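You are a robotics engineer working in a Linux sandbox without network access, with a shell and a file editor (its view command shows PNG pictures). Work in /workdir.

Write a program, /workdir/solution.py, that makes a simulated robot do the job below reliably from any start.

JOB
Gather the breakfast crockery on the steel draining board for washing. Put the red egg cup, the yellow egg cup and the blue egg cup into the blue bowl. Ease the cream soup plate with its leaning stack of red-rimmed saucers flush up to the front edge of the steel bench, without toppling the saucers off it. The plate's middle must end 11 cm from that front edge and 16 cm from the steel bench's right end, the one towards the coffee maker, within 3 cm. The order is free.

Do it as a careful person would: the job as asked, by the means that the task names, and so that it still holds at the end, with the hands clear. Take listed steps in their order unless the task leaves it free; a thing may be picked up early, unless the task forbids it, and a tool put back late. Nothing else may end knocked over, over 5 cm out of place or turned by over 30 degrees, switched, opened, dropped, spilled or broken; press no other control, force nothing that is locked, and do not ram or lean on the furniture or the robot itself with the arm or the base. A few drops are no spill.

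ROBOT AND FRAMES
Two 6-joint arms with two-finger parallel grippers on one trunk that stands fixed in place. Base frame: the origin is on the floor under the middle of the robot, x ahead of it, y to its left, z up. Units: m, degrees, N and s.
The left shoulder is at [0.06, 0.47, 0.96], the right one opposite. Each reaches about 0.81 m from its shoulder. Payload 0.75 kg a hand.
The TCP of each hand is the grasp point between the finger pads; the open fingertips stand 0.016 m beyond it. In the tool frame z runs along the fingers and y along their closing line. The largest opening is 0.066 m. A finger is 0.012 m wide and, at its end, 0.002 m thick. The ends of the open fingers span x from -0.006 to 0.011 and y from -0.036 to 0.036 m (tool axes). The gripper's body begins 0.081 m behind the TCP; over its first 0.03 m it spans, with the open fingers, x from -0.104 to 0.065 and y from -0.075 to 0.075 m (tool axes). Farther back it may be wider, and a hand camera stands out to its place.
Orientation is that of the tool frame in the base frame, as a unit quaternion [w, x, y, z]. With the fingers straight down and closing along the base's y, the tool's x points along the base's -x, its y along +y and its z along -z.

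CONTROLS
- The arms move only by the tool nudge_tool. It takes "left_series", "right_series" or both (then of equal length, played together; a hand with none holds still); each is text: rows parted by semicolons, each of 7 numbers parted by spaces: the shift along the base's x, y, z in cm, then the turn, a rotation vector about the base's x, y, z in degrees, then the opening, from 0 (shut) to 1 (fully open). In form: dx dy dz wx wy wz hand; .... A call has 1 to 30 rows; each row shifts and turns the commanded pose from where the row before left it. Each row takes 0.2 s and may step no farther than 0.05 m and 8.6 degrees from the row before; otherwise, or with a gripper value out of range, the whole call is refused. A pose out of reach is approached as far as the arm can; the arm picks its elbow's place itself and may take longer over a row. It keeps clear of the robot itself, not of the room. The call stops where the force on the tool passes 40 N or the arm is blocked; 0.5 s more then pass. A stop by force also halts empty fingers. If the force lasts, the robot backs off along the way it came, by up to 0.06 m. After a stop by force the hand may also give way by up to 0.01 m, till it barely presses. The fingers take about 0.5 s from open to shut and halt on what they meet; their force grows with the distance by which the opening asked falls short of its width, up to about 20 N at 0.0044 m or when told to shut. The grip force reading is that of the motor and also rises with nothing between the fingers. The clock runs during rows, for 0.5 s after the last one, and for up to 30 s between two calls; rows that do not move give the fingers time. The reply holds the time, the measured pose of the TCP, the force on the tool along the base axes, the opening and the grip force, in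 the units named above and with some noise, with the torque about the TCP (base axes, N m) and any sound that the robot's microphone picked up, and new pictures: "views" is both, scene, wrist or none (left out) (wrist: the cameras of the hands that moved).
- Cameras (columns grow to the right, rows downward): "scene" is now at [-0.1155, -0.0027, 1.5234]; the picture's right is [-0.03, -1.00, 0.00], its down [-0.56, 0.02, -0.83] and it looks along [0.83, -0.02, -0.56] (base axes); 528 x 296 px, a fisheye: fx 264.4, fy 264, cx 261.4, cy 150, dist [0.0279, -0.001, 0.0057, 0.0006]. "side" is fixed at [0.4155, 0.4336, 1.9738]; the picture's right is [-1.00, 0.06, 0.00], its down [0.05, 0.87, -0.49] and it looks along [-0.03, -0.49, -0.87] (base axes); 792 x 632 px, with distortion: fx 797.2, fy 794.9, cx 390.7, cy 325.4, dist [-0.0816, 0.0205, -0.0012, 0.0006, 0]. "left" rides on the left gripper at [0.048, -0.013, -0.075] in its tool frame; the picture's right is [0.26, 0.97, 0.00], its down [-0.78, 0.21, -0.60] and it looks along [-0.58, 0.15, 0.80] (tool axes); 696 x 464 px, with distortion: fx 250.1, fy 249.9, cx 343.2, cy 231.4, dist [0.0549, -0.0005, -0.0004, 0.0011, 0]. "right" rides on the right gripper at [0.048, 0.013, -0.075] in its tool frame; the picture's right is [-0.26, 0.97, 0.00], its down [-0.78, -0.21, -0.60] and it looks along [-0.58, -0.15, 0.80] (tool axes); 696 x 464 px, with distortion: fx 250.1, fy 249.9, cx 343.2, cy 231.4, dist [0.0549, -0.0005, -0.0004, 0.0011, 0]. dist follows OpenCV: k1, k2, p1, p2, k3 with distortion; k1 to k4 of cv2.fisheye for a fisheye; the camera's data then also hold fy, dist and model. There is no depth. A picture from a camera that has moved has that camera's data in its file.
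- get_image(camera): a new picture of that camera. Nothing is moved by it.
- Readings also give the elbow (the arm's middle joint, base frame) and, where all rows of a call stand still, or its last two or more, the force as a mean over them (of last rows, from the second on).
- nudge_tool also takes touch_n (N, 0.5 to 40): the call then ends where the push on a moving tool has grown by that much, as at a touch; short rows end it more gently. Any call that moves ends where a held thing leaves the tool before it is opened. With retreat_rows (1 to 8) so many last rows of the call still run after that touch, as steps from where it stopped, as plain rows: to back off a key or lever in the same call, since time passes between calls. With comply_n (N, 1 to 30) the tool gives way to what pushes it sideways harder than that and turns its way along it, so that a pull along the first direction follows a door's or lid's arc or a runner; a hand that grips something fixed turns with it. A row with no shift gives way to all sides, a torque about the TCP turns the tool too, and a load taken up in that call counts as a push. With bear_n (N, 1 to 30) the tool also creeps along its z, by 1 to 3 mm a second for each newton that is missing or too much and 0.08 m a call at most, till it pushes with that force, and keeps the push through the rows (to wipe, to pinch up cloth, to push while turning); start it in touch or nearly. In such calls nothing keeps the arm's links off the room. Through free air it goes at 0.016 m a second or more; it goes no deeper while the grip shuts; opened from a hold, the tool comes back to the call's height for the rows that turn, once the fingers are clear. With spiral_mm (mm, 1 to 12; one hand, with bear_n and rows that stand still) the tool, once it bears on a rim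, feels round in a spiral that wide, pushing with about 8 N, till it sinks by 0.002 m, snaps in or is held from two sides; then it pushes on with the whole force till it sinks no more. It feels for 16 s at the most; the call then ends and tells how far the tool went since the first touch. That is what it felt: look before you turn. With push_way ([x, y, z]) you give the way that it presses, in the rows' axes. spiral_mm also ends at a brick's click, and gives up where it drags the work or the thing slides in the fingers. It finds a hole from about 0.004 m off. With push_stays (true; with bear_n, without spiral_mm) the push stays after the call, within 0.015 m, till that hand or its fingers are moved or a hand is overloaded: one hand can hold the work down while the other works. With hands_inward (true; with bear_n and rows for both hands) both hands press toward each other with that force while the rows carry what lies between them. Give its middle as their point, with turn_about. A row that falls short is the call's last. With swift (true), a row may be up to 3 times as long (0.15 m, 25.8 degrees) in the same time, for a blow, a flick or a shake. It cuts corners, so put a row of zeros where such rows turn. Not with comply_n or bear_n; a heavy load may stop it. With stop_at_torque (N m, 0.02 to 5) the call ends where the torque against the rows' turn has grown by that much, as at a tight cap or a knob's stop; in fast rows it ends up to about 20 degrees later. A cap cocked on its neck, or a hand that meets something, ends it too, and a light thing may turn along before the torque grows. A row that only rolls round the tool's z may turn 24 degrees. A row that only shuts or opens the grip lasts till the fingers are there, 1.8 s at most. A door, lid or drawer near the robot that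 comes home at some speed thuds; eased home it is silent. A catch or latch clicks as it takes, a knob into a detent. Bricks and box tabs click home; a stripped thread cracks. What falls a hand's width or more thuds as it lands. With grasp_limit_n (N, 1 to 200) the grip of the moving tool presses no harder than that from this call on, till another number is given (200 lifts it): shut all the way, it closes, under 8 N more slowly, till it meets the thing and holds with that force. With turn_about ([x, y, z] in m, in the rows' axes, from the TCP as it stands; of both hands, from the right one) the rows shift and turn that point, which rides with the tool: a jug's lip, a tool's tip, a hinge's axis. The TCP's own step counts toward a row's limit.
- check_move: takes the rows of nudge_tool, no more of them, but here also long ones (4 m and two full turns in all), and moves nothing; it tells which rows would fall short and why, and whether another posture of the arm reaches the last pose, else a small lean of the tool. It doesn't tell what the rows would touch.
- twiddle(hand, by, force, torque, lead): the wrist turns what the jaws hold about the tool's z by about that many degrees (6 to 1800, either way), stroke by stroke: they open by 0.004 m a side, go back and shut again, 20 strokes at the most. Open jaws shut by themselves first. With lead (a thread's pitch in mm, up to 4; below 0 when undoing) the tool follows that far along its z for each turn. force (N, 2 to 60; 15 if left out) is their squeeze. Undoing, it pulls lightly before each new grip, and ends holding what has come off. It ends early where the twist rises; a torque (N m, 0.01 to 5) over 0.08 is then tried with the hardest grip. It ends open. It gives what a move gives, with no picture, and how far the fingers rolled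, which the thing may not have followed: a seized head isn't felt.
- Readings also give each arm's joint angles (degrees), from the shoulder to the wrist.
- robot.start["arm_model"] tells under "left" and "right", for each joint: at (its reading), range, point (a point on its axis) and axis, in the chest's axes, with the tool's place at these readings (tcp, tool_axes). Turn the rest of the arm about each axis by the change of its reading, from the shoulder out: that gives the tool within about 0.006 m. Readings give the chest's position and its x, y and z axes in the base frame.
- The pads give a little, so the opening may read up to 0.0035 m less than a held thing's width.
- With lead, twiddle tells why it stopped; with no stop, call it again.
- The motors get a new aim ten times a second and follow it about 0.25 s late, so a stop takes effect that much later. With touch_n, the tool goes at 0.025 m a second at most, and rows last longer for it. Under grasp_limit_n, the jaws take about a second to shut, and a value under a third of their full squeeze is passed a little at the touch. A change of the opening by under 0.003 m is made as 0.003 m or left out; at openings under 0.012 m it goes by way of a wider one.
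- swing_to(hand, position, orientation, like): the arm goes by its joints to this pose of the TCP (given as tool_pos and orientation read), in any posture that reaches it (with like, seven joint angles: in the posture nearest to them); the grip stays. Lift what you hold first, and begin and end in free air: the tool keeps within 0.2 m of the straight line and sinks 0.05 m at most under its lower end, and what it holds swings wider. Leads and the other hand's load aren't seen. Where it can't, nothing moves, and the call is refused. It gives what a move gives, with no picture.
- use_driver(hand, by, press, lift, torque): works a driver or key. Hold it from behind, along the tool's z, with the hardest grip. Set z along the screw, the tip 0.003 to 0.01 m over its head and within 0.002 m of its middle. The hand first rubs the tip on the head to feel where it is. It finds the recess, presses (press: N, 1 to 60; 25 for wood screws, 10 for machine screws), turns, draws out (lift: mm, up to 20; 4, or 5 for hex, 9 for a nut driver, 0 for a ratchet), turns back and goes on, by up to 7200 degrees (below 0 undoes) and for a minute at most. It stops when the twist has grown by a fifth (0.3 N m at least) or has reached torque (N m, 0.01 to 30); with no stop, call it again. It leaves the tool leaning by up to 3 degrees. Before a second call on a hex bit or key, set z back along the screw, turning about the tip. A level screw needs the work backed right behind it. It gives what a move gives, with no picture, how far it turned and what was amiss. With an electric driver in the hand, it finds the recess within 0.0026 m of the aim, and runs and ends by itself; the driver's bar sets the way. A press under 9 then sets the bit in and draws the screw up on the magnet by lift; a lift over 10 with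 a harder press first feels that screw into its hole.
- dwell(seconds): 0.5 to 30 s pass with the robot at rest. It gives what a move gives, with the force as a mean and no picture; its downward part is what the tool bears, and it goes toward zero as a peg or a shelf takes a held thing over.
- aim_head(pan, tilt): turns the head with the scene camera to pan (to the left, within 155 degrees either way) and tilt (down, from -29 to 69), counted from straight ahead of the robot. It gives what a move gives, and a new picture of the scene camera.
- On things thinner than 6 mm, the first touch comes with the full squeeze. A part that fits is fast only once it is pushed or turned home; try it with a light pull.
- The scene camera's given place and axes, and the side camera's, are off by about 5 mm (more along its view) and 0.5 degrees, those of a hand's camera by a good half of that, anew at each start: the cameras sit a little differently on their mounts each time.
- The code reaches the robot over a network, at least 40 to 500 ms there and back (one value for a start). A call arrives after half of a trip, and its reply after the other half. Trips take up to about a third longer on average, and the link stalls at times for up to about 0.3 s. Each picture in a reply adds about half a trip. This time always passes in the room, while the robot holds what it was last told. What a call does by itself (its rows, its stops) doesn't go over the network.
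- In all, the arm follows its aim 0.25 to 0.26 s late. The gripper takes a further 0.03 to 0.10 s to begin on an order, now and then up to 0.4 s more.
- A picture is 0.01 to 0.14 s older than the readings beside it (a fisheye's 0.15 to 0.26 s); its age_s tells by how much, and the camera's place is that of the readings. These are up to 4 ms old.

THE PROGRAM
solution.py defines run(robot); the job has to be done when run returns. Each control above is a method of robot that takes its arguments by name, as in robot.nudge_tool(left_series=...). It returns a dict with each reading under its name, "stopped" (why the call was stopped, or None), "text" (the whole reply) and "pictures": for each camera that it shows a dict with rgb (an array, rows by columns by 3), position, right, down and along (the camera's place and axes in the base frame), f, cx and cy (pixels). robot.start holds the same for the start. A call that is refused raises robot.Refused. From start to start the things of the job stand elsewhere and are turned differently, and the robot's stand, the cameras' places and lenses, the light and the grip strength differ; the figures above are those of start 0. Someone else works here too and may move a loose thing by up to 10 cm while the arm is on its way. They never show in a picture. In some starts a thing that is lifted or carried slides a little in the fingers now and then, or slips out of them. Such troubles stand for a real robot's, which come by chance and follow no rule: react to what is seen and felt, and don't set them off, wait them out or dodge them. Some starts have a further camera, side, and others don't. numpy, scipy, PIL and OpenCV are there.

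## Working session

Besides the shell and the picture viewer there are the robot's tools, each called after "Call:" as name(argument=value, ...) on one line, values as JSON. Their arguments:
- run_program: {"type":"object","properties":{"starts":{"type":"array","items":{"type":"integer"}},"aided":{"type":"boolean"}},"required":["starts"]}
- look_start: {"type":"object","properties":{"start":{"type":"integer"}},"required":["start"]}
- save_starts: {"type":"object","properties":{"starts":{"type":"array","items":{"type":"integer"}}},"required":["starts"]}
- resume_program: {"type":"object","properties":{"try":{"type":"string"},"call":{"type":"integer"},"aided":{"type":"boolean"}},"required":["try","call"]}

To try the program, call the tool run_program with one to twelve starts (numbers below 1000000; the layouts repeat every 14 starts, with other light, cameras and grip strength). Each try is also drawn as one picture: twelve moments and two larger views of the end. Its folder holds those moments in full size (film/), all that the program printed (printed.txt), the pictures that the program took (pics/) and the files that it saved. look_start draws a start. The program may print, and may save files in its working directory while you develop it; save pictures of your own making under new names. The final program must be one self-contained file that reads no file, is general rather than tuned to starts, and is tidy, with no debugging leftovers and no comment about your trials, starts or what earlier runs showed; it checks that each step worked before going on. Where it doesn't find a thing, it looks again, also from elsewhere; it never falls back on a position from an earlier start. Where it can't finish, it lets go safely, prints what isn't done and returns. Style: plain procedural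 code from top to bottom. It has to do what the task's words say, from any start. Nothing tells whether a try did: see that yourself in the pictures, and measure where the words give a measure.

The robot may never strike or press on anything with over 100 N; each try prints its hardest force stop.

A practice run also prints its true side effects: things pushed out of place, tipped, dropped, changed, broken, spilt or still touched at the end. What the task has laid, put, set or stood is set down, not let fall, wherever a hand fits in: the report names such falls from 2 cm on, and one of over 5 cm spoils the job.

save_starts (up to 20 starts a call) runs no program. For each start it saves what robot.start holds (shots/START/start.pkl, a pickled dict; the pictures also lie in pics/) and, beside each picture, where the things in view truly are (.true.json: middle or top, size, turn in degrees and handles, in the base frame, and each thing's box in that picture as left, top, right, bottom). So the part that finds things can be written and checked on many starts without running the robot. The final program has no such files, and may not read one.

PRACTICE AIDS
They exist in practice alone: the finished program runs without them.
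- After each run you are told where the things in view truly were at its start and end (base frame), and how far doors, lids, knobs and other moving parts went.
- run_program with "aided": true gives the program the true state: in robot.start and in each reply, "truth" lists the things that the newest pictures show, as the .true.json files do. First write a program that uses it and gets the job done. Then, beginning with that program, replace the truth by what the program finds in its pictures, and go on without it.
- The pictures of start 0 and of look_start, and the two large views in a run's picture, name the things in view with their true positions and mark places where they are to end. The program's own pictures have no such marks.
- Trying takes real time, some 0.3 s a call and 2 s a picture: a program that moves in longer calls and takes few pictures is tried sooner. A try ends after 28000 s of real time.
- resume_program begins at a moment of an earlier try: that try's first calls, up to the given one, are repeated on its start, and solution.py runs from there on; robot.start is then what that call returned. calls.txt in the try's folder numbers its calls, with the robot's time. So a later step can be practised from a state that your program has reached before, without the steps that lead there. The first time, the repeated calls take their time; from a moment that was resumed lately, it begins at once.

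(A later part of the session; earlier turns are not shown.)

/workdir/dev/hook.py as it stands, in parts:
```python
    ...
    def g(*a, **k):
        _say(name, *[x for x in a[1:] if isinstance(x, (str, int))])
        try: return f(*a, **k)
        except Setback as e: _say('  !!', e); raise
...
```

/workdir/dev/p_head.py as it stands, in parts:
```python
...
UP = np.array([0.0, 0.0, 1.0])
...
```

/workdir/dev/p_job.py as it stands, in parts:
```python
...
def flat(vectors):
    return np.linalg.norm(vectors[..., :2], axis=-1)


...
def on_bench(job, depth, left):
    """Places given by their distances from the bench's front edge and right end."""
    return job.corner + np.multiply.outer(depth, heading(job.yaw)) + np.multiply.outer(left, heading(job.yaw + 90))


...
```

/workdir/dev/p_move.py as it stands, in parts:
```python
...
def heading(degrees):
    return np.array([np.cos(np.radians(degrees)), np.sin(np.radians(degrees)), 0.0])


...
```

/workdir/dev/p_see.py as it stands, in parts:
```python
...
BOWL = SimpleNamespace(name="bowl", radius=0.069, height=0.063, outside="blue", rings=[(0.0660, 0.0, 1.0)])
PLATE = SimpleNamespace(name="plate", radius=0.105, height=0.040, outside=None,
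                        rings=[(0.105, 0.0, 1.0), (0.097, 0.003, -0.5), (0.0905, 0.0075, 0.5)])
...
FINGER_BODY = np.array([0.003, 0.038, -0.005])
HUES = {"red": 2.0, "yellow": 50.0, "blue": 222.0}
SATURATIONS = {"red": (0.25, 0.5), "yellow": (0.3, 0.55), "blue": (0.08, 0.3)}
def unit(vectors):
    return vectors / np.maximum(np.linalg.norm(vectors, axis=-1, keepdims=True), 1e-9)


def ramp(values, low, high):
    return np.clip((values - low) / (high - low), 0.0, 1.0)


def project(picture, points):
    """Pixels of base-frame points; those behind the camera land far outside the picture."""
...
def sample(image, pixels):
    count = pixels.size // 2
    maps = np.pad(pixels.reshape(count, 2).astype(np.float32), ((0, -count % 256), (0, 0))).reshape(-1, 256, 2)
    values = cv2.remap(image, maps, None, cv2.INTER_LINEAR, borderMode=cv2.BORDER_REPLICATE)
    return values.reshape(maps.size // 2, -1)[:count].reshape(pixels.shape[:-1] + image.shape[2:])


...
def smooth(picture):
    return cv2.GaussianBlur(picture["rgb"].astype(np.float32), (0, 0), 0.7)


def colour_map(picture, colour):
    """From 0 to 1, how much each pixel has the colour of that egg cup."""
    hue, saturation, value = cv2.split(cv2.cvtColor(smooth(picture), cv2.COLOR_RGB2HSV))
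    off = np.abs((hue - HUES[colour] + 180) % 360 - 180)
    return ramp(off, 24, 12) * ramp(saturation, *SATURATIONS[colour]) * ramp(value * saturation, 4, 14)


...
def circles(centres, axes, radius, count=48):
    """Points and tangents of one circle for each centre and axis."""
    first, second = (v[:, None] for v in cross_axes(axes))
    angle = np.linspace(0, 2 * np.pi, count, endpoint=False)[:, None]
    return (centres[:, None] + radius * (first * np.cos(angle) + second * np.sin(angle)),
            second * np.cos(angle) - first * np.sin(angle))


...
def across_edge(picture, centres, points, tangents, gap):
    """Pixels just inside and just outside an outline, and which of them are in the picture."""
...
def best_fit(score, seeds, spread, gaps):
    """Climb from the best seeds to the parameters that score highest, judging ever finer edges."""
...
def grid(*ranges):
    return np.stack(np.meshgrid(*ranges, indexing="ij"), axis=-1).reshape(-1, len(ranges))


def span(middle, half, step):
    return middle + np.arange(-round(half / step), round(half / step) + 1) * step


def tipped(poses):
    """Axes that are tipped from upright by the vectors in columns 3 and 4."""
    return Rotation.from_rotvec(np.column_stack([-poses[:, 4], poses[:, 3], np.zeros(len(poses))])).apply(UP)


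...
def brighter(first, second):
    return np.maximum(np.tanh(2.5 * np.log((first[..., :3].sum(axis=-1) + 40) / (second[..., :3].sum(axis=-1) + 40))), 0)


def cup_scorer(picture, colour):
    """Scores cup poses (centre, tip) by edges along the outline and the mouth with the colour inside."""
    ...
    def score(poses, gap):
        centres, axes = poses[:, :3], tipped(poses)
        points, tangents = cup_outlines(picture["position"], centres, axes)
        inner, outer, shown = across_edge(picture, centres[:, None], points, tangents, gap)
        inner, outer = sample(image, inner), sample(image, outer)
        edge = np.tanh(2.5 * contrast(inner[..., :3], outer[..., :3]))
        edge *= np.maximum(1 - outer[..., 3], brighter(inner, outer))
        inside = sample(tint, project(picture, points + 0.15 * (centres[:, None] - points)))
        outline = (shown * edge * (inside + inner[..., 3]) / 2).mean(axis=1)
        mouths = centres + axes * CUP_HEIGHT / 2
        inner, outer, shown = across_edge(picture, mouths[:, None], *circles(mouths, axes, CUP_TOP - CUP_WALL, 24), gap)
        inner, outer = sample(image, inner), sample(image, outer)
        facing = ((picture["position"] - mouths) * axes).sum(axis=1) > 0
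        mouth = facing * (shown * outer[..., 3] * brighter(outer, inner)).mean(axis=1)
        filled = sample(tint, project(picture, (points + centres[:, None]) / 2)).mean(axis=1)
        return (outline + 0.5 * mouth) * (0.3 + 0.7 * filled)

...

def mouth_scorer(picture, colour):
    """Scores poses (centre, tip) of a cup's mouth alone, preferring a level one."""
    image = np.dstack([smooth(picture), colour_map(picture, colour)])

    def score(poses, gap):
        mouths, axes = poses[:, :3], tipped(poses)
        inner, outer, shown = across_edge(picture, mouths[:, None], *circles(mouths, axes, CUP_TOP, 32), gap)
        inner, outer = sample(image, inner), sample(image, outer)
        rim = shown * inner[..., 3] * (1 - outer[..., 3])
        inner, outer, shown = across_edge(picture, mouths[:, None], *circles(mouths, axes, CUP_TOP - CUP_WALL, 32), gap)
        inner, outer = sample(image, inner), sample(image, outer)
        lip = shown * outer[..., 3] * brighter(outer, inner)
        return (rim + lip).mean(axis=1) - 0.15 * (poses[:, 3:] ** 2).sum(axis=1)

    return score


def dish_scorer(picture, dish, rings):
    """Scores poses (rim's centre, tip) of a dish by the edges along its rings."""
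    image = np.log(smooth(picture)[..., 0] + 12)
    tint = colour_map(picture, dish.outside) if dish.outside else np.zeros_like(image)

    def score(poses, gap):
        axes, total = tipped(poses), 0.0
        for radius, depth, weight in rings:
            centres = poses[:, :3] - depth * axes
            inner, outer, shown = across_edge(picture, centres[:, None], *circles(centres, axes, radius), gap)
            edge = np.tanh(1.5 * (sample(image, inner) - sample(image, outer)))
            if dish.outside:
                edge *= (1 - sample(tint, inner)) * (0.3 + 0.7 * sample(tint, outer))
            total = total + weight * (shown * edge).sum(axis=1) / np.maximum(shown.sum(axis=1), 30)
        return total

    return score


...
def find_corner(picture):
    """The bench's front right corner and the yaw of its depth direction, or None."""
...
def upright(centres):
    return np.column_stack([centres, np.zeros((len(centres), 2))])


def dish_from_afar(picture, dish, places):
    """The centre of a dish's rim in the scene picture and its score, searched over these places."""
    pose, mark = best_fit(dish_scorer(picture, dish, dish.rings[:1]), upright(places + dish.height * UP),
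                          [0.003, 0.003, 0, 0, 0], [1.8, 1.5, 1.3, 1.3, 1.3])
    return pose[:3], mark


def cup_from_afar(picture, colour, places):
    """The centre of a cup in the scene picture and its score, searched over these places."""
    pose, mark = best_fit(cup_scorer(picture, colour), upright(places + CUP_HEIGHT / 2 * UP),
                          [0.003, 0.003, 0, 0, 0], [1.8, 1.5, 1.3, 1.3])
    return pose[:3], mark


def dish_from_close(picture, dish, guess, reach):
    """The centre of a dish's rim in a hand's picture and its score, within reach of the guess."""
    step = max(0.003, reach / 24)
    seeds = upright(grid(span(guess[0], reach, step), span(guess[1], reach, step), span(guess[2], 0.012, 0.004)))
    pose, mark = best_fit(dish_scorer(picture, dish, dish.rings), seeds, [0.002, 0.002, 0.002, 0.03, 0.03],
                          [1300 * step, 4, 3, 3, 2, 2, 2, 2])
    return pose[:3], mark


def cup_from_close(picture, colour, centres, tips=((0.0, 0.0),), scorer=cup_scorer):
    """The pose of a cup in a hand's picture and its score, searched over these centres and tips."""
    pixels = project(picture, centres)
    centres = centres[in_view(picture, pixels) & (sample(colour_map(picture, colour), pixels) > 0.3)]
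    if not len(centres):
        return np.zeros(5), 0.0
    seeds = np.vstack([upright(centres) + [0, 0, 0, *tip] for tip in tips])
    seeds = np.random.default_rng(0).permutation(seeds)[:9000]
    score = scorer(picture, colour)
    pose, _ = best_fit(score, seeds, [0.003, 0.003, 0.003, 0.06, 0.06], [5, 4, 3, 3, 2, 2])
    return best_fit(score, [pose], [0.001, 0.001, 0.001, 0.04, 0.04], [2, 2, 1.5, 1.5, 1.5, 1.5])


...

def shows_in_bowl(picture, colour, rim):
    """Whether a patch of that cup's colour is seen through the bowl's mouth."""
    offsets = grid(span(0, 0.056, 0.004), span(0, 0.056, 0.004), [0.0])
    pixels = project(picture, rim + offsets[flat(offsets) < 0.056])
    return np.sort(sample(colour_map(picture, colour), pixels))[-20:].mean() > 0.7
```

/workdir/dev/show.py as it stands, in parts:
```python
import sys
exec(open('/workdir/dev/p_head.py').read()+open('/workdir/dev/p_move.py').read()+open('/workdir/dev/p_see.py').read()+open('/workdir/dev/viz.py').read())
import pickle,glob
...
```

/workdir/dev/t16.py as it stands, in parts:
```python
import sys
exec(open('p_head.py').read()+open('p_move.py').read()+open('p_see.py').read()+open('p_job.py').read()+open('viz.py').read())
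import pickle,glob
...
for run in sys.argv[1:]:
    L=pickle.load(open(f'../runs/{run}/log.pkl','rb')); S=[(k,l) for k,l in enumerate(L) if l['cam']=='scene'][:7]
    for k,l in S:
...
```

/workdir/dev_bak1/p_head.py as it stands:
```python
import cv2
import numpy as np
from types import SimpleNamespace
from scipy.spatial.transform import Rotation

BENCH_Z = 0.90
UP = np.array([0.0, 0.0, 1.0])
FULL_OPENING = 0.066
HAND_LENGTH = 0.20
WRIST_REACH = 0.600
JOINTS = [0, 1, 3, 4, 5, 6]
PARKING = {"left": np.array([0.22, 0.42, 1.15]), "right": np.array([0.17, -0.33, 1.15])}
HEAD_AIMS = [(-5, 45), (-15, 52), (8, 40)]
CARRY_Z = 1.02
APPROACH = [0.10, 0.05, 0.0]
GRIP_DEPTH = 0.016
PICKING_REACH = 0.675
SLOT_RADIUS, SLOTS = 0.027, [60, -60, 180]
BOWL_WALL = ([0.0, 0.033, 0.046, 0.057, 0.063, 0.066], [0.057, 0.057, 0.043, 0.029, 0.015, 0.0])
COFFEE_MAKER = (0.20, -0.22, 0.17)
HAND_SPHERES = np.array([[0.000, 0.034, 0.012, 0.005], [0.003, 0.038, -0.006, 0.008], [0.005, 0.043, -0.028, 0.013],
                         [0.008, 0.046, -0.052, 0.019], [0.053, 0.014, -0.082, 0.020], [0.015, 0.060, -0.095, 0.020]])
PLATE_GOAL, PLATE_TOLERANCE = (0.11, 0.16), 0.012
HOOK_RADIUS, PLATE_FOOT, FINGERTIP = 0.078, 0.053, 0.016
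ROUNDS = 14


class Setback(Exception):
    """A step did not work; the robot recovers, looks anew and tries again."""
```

View /workdir/m_a.png

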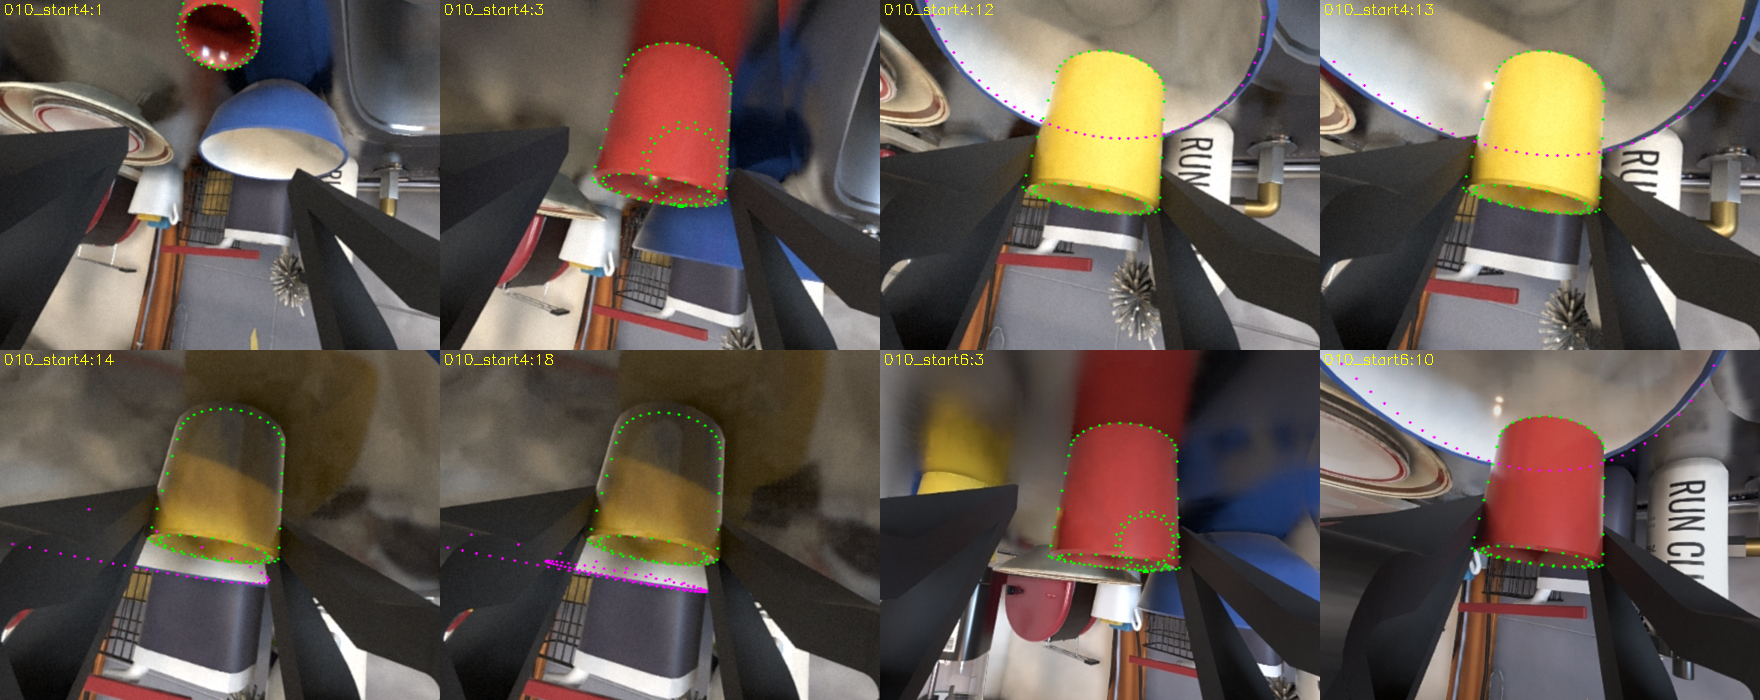

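```bash
cd /workdir/dev; python - <<'E'
s=open('p_see.py').read()
# leak penalty
old=s[s.index("        edge *= np.maximum(1 - outer[..., 3], brighter(inner, outer))"):s.index("        inside = sample(tint")]
s=s.replace(old,"        edge *= np.maximum(1 - outer[..., 3], brighter(inner, outer))\n        leak = (outer[..., 3] * ramp(edge, 0.3, 0.1)).mean(axis=1)\n")
s=s.replace("        return (outline + 0.5 * mouth) * (0.3 + 0.7 * filled)","        return (outline + 0.5 * mouth) * (0.3 + 0.7 * filled) * (1 - leak)")
# mouth scorer out
s=s[:s.index("def mouth_scorer")]+s[s.index("def dish_scorer"):]
s=s.replace("tips=((0.0, 0.0),), scorer=cup_scorer):","tips):").replace("score = scorer(picture, colour)","score = cup_scorer(picture, colour)")
s=s[:s.index("def dish_from_afar")]+'''def far_bowl_scorer(picture):
    """Scores places of the bowl's rim by the pale inside under its far half and the blue wall under its near half."""
    light, tint = smooth(picture), colour_map(picture, "blue")

    def score(poses, gap):
        rims, axes = poses[:, :3], tipped(poses)
        points, tangents = circles(rims, axes, BOWL.radius - 0.003)
        outward = unit(points - rims[:, None])
        near = (outward * unit((picture["position"] - rims) * [1, 1, 0])[:, None]).sum(axis=-1) > 0.1
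        inner, outer, shown = across_edge(picture, rims[:, None], points, tangents, gap)
        pale = (1 - sample(tint, inner)) * shown
        edge = pale * np.where(near, sample(tint, outer), brighter(sample(light, inner), sample(light, outer)))
        wall = near * sample(tint, project(picture, points - 0.003 * outward - 0.022 * UP))
        return edge.mean(axis=1) * (0.1 + 0.9 * wall.sum(axis=1) / near.sum(axis=1))

    return score


def dish_from_afar(picture, dish, places):
    """The centre of a dish's rim in the scene picture and its score, searched over these places."""
    score = far_bowl_scorer(picture) if dish is BOWL else dish_scorer(picture, dish, dish.rings[:1])
    pose, mark = best_fit(score, upright(places + dish.height * UP), [0.003, 0.003, 0, 0, 0], [1.8, 1.5, 1.3, 1.3, 1.3])
    return pose[:3], mark


'''+s[s.index("def cup_from_afar"):]
s=s.replace('''    """The centre of a dish's rim in a hand's picture and its score, within reach of the guess."""''','''    """The pose of a dish's rim in a hand's picture and its score, within reach of the guess."""''')
s=s.replace('''    pose, mark = best_fit(dish_scorer(picture, dish, dish.rings), seeds, [0.002, 0.002, 0.002, 0.03, 0.03],
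                          [1300 * step, 4, 3, 3, 2, 2, 2, 2])
    return pose[:3], mark''','''    return best_fit(dish_scorer(picture, dish, dish.rings), seeds, [0.002, 0.002, 0.002, 0.03, 0.03],
                    [1300 * step, 4, 3, 3, 2, 2, 2, 2])''')
s=s[:s.index("def shows_in_bowl")]+'''def patches_in_bowl(picture, colour, rim):
    """Where that cup's colour shows through the bowl's mouth, as points from the rim's centre at a cup's height."""
    offsets = grid(span(0, 0.06, 0.003), span(0, 0.06, 0.003), [-FILLING_DEPTH])
    sight = picture["position"] - rim - offsets
    crossing = offsets + sight * FILLING_DEPTH / sight[:, 2:]
    offsets = offsets[np.linalg.norm(crossing, axis=1) < BOWL.radius - 0.009]
    return offsets[sample(colour_map(picture, colour), project(picture, rim + offsets)) > 0.8]
'''
s=s.replace('HUES = {','FILLING_DEPTH = 0.019\nHUES = {')
open('p_see.py','w').write(s)
E
cat > t17.py <<'E'
exec(open('p_head.py').read()+open('p_move.py').read()+open('p_see.py').read()+open('p_job.py').read())
import pickle,glob,geo,json
np.set_printoptions(precision=0,suppress=True,linewidth=160)
D=[]
for f in sorted(glob.glob('../runs/01*/log.pkl')):
    L=pickle.load(open(f,'rb')); S=[(k,l) for k,l in enumerate(L) if l['cam']=='scene']; D+=[(f[8:-8],k,l['pic'],l['truth']) for k,l in S[:7]]
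R=[]
for n,k,p,T in D:
    f=find_corner(p); job=SimpleNamespace(corner=f[0],yaw=f[1]); places=on_bench(job,*grid(np.arange(0.015,0.44,0.006),np.arange(0.015,0.50,0.006)).T)
    pl,m=dish_from_afar(p,PLATE,places); places=places[flat(places-pl)>0.113]
    rim,m=dish_from_afar(p,BOWL,places); r2,m2=dish_from_afar(p,BOWL,places[flat(places-rim)>0.07])
    t={t['name']:np.array(t['centre']) for t in T if 'centre' in t}
    R.append((m,m2,*(1000*((rim-t['bowl'])-(pl-t['soup plate']))[:2])))
R=np.array(R); np.set_printoptions(precision=2); print(len(R),R.min(0),R.max(0),np.median(R,0))
E
python t17.py
cat > t18.py <<'E'
exec(open('p_head.py').read()+open('p_move.py').read()+open('p_see.py').read()+open('p_job.py').read())
import pickle
np.set_printoptions(precision=0,suppress=True,linewidth=160)
for run,ks in (('010_start4',[(1,'red'),(3,'red'),(5,'yellow'),(7,'yellow'),(11,'yellow'),(12,'yellow')]),('010_start6',[(1,'red'),(3,'red'),(93,'red')]),('010_start1',[(1,'red'),(3,'red'),(14,'yellow')]),('010_start0',[(26,'blue'),(27,'blue'),(28,'blue'),(29,'blue')])):
    L=pickle.load(open(f'../runs/{run}/log.pkl','rb'))
    for k,c in ks:
        p=L[k]['pic']; f=[f for f in L[k]['fits'] if f[0]=='cup'][0]; g=f[2]
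        centres=grid(span(g[0],.128,.004),span(g[1],.128,.004),span(max(.92,g[2]),.016,.004))
        a=cup_from_close(p,c,centres,[(0,0)]); b=cup_from_close(p,c,centres,[np.pi/2*heading(y)[:2] for y in range(0,360,30)])
        print(run,k,'old %.2f up %.2f'%(f[3],a[1]),(a[0]-g)[:3]*1000,'lying %.2f'%b[1],(b[0]-g)[:3]*1000,np.degrees(b[0][3:]))
E
python t18.py; grep -n -A2 'look.* left.*/8[0-9]' ../runs/010_start4/verbose.txt | grep 'cup red' | head
```

```text
42 [ 0.38  0.07 -0.73  0.31] [0.74 0.16 5.18 5.36] [0.58 0.09 2.38 2.95]
010_start4 1 old 0.72 up 0.48 [-0.  0.  0.] lying 0.31 [ 18. -14.  -8.] [-67. -38.]
010_start4 3 old 0.67 up 0.66 [-0.  0.  0.] lying 0.61 [-1.  0.  3.] [-75.  42.]
010_start4 5 old 0.69 up 0.51 [-0.  0.  0.] lying 0.33 [ 9. -9. -1.] [57. 69.]
010_start4 7 old 0.64 up 0.63 [ 0. -0. -0.] lying 0.44 [  58. -117.  -16.] [-48.  72.]
010_start4 11 old 0.64 up 0.63 [ 0. -0. -0.] lying 0.48 [  60. -126.  -14.] [-38.  78.]
010_start4 12 old 0.63 up 0.60 [0. 0. 0.] lying 0.52 [-4. -2.  2.] [-77.  40.]
010_start6 1 old 0.69 up 0.49 [-0.  0. -0.] lying 0.28 [11. -7. -1.] [40. 81.]
010_start6 3 old 0.57 up 0.58 [ 0. -0. -0.] lying 0.44 [113. -49. -14.] [-77.  42.]
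010_start6 93 old 0.59 up 0.59 [ 0. -0. -0.] lying 0.43 [ 40. -19.  -3.] [-70.  52.]
010_start1 1 old 0.99 up 0.99 [ 0. -1. -1.] lying 0.39 [ 2. -3. -3.] [ 50. -83.]
010_start1 3 old 0.77 up 0.78 [ 0.  0. -0.] lying 0.31 [1. 1. 5.] [45. 80.]
010_start1 14 old 0.89 up 0.89 [ 0. -0. -0.] lying 0.41 [8. 1. 4.] [-59.  48.]
010_start0 26 old 0.95 up 0.95 [-0. -0. -0.] lying 0.39 [ 1. -2. -1.] [ 45. -81.]
010_start0 27 old 0.92 up 0.92 [-0.  0.  0.] lying 0.32 [ 1. -1. -0.] [ 46. -72.]
010_start0 28 old 0.75 up 0.75 [ 0. -0. -0.] lying 0.48 [ 2. -9.  7.] [-40.  64.]
010_start0 29 old 0.76 up 0.67 [-0.  0.  1.] lying 0.33 [-3.  2.  8.] [-88.   6.]
```

```bash
cd /workdir/dev; ls -la; cat mk.sh; cat p_head.py; cat p_move.py
```

```text
total 212
drwxr-xr-x 2 agent agent  4096 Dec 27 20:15 .
drwxr-xr-x 8 agent agent  4096 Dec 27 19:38 ..
-rwxr-xr-x 1 agent agent   221 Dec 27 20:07 c.sh
-rw-r--r-- 1 agent agent  1337 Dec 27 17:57 e1.py
-rw-r--r-- 1 agent agent  1095 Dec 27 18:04 e2.py
-rw-r--r-- 1 agent agent  1573 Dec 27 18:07 e3.py
-rw-r--r-- 1 agent agent  2446 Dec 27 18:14 e4.py
-rw-r--r-- 1 agent agent  1634 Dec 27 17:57 explib.py
-rw-r--r-- 1 agent agent  2161 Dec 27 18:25 geo.py
-rw-r--r-- 1 agent agent  4025 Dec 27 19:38 hook.py
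-rw-r--r-- 1 agent agent  1166 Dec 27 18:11 kin.py
-rw-r--r-- 1 agent agent  1410 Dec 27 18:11 lag.py
-rw-r--r-- 1 agent agent   538 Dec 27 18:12 lag2.py
-rwxr-xr-x 1 agent agent   225 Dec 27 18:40 mk.sh
-rw-r--r-- 1 agent agent   675 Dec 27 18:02 mont.py
-rw-r--r-- 1 agent agent   372 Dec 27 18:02 ov.py
-rw-r--r-- 1 agent agent  1219 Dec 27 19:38 p_head.py
-rw-r--r-- 1 agent agent 21017 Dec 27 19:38 p_job.py
-rw-r--r-- 1 agent agent  6000 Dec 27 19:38 p_move.py
-rw-r--r-- 1 agent agent 15659 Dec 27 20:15 p_see.py
-rw-r--r-- 1 agent agent  1004 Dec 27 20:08 show.py
-rw-r--r-- 1 agent agent  3334 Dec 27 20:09 sim.py
-rw-r--r-- 1 agent agent  2119 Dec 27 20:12 sim2.py
-rw-r--r-- 1 agent agent   827 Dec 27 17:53 summ.py
-rw-r--r-- 1 agent agent  1185 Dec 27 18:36 t1.py
-rw-r--r-- 1 agent agent  1377 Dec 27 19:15 t10.py
-rw-r--r-- 1 agent agent   627 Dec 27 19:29 t11.py
-rw-r--r-- 1 agent agent  2188 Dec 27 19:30 t12.py
-rw-r--r-- 1 agent agent   924 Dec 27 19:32 t13.py
-rw-r--r-- 1 agent agent  1021 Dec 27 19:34 t14.py
-rw-r--r-- 1 agent agent   693 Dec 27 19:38 t15.py
-rw-r--r-- 1 agent agent  1045 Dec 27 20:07 t16.py
-rw-r--r-- 1 agent agent   980 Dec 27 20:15 t17.py
-rw-r--r-- 1 agent agent   950 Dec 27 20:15 t18.py
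-rw-r--r-- 1 agent agent  1165 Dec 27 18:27 t2.py
-rw-r--r-- 1 agent agent  1097 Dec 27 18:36 t3.py
-rw-r--r-- 1 agent agent   777 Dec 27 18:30 t4.py
-rw-r--r-- 1 agent agent  1836 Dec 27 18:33 t5.py
-rw-r--r-- 1 agent agent   552 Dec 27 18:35 t6.py
-rw-r--r-- 1 agent agent   944 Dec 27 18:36 t7.py
-rw-r--r-- 1 agent agent  1044 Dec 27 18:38 t8.py
-rw-r--r-- 1 agent agent   845 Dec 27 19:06 t9.py
-rwxr-xr-x 1 agent agent   270 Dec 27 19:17 v.sh
-rw-r--r-- 1 agent agent   496 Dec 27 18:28 viz.py
#!/bin/bash
cd /workdir/dev; cat p_head.py p_move.py p_see.py p_job.py "$@" > ../solution.py; python -m pyflakes ../solution.py 2>/dev/null; python -c "compile(open('../solution.py').read(),'s','exec')"; wc -l ../solution.py
import cv2
import numpy as np
from types import SimpleNamespace
from scipy.spatial.transform import Rotation

BENCH_Z = 0.90
UP = np.array([0.0, 0.0, 1.0])
FULL_OPENING = 0.066
HAND_LENGTH = 0.20
WRIST_REACH = 0.600
JOINTS = [0, 1, 3, 4, 5, 6]
PARKING = {"left": np.array([0.22, 0.42, 1.15]), "right": np.array([0.17, -0.33, 1.15])}
HEAD_AIMS = [(-5, 45), (-15, 52), (8, 40)]
CARRY_Z = 1.02
APPROACH = [0.10, 0.05, 0.0]
GRIP_DEPTH = 0.016
PICKING_REACH = 0.675
SLOT_RADIUS, SLOTS = 0.027, [60, -60, 180]
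BOWL_WALL = ([0.0, 0.033, 0.046, 0.057, 0.063, 0.066], [0.057, 0.057, 0.043, 0.029, 0.015, 0.0])
COFFEE_MAKER = (0.20, -0.22, 0.17)
HAND_SPHERES = np.array([[0.000, 0.034, 0.012, 0.005], [0.003, 0.038, -0.006, 0.008], [0.005, 0.043, -0.028, 0.013],
                         [0.008, 0.046, -0.052, 0.019], [0.053, 0.014, -0.082, 0.020], [0.015, 0.060, -0.095, 0.020]])
PLATE_GOAL, PLATE_TOLERANCE = (0.11, 0.16), 0.015
HOOK_RADIUS, HOOK_DEPTH, HOOK_TILT = 0.068, 0.012, 22
PLATE_FOOT, FINGERTIP = 0.053, 0.016
SEARCH_PLACES = [(0.10, 0.33), (0.10, 0.12), (0.26, 0.30), (0.24, 0.16)]
ROUNDS, SEARCHES = 16, 4


class Setback(Exception):
    """A step did not work; the robot recovers, looks anew and tries again."""


# ---------------------------------------------------------------- arm motion

def turn(vector):
    return Rotation.from_rotvec(vector).as_matrix()


def turn_between(start, end):
    return Rotation.from_matrix(end @ start.T).as_rotvec()


def heading(degrees):
    return np.array([np.cos(np.radians(degrees)), np.sin(np.radians(degrees)), 0.0])


def yaw_of(vector):
    return np.degrees(np.arctan2(vector[1], vector[0]))


def attitude(yaw, tilt):
    """Tool axes with a level closing line, the fingers tilted from plumb towards yaw."""
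    z = heading(yaw) * np.sin(np.radians(tilt)) - UP * np.cos(np.radians(tilt))
    y = heading(yaw + 90)
    return np.column_stack([np.cross(y, z), y, z])


def read_arm(start, hand):
    model, chest = start["arm_model"][hand], np.array(start["chest position"])
    points = np.array(model["point"]) + chest
    return SimpleNamespace(
        at=np.array(model["at"]), points=points, axes=np.array(model["axis"]), shoulder=points[1],
        tcp=np.array(model["tcp"]) + chest,
        tool=Rotation.from_matrix(np.array(model["tool_axes"]).T).as_matrix(),
        slack=np.zeros(7), opening=FULL_OPENING, load=None,
        backdrops=[start["pictures"][hand]["rgb"]], camera_offset=np.zeros(3))


def forward(arm, angles):
    """Tool position, tool axes and Jacobian at these joint angles."""
    rotation, shift, axes, points = np.eye(3), np.zeros(3), [], []
    for j in JOINTS:
        axis = arm.axes[j] / np.linalg.norm(arm.axes[j])
        axes.append(rotation @ axis)
        points.append(rotation @ arm.points[j] + shift)
        step = turn(axis * np.radians(angles[j] - arm.at[j]))
        shift = shift + rotation @ (arm.points[j] - step @ arm.points[j])
        rotation = rotation @ step
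    tcp = rotation @ arm.tcp + shift
    jacobian = np.hstack([np.cross(axes, tcp - np.array(points)), axes]).T
    return tcp, rotation @ arm.tool, jacobian


def inverse(arm, position, tool, angles):
    angles = angles.copy()
    for _ in range(30):
        tcp, axes, jacobian = forward(arm, angles)
        miss = np.concatenate([position - tcp, turn_between(axes, tool)])
        if np.abs(miss).max() < 2e-5:
            break
        step = np.linalg.solve(jacobian.T @ jacobian + 1e-6 * np.eye(6), jacobian.T @ miss)
        angles[JOINTS] += np.degrees(step / max(1.0, np.abs(step).max() / 0.15))
        angles[3] = max(angles[3], 8.0)
    return angles


def overreach(arm, position, tool):
    """How far the wrist would lie beyond its reach; negative within it."""
    return np.linalg.norm(position - HAND_LENGTH * tool[:, 2] - arm.shoulder, axis=-1) - WRIST_REACH


def bearing(arm, position):
    return yaw_of(position - arm.shoulder)


def tool_pose(job, hand):
    w, x, y, z = job.now[hand + "_orientation"]
    return np.array(job.now[hand + "_tool_pos"]), Rotation.from_quat([x, y, z, w]).as_matrix()


def slack_limit(arm, position):
    """Degrees by which each joint trails its command through friction."""
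    radius = np.linalg.norm((position - arm.shoulder)[:2])
    return np.array([0.12, 2.2 * radius, 0.0, 0.45, 0.15, 0.2, 0.15])


def send_rows(job, hand, rows):
    text = ";".join(" ".join("%.4f" % value for value in row) for row in rows)
    job.now = job.robot.nudge_tool(**{hand + "_series": text}, views="none")


def stride(job, hand, position, tool, step):
    """One call along the straight line to a pose, each joint led by its slack. True at the line's end."""
    arm = job.arms[hand]
    here, held = tool_pose(job, hand)
    angles = np.array(job.now[hand + "_joint angles"])
    origin = forward(arm, angles)[0]
    swing = turn_between(held, tool)
    count = int(max(1, np.ceil(np.linalg.norm(position - here) / step), np.ceil(np.linalg.norm(swing) / 0.08)))
    aim = angles + arm.slack
    last, rows = forward(arm, aim), []
    for k in range(1, count + 1):
        point, axes = origin + (position - here) * k / count, turn(swing * k / count) @ held
        outward = point - HAND_LENGTH * axes[:, 2] - arm.shoulder
        point = point - outward / np.linalg.norm(outward) * max(0.0, overreach(arm, point, axes) - 0.003)
        ahead = inverse(arm, point, axes, angles)
        limit = slack_limit(arm, point)
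        slack = np.clip(aim - angles + 6 * (ahead - angles), -limit, limit)
        pose = forward(arm, ahead + slack)
        shift, spin = 100 * (pose[0] - last[0]), np.degrees(turn_between(last[1], pose[1]))
        parts = int(max(np.linalg.norm(shift) // 4.5, np.linalg.norm(spin) // 8)) + 1
        if len(rows) + parts > 30:
            break
        rows += [[*shift / parts, *spin / parts, arm.opening / FULL_OPENING]] * parts
        angles, aim, last, reached = ahead, ahead + slack, pose, k == count
    send_rows(job, hand, rows)
    limit = slack_limit(arm, tool_pose(job, hand)[0])
    arm.slack = np.clip(aim - job.now[hand + "_joint angles"], -limit, limit)
    if job.now["stopped"]:
        arm.slack = np.zeros(7)
    return reached and not job.now["stopped"]


def move(job, hand, position, tool=None, step=0.025, within=0.01):
    """Go straight to a pose, minding a held cup and stops on the way."""
    arm = job.arms[hand]
    tool = tool_pose(job, hand)[1] if tool is None else tool
    stops = trims = 0
    while stops < 3:
        arrived = stride(job, hand, position, tool, step)
        if arm.load and job.now[hand + "_grip_width"] < 0.025:
            colour, arm.load = arm.load.colour, None
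            raise Setback("the %s egg cup slipped out of the fingers" % colour)
        trims += arrived
        stops += bool(job.now["stopped"])
        if arrived and (trims > 3 or np.linalg.norm(tool_pose(job, hand)[0] - position) <= within):
            return
    raise Setback("the %s arm is held up" % hand)


def set_opening(job, hand, width):
    job.arms[hand].opening = float(np.clip(width, 0.0, FULL_OPENING))
    send_rows(job, hand, [[0, 0, 0, 0, 0, 0, job.arms[hand].opening / FULL_OPENING]] * 4)
    return job.now[hand + "_grip_width"]
```

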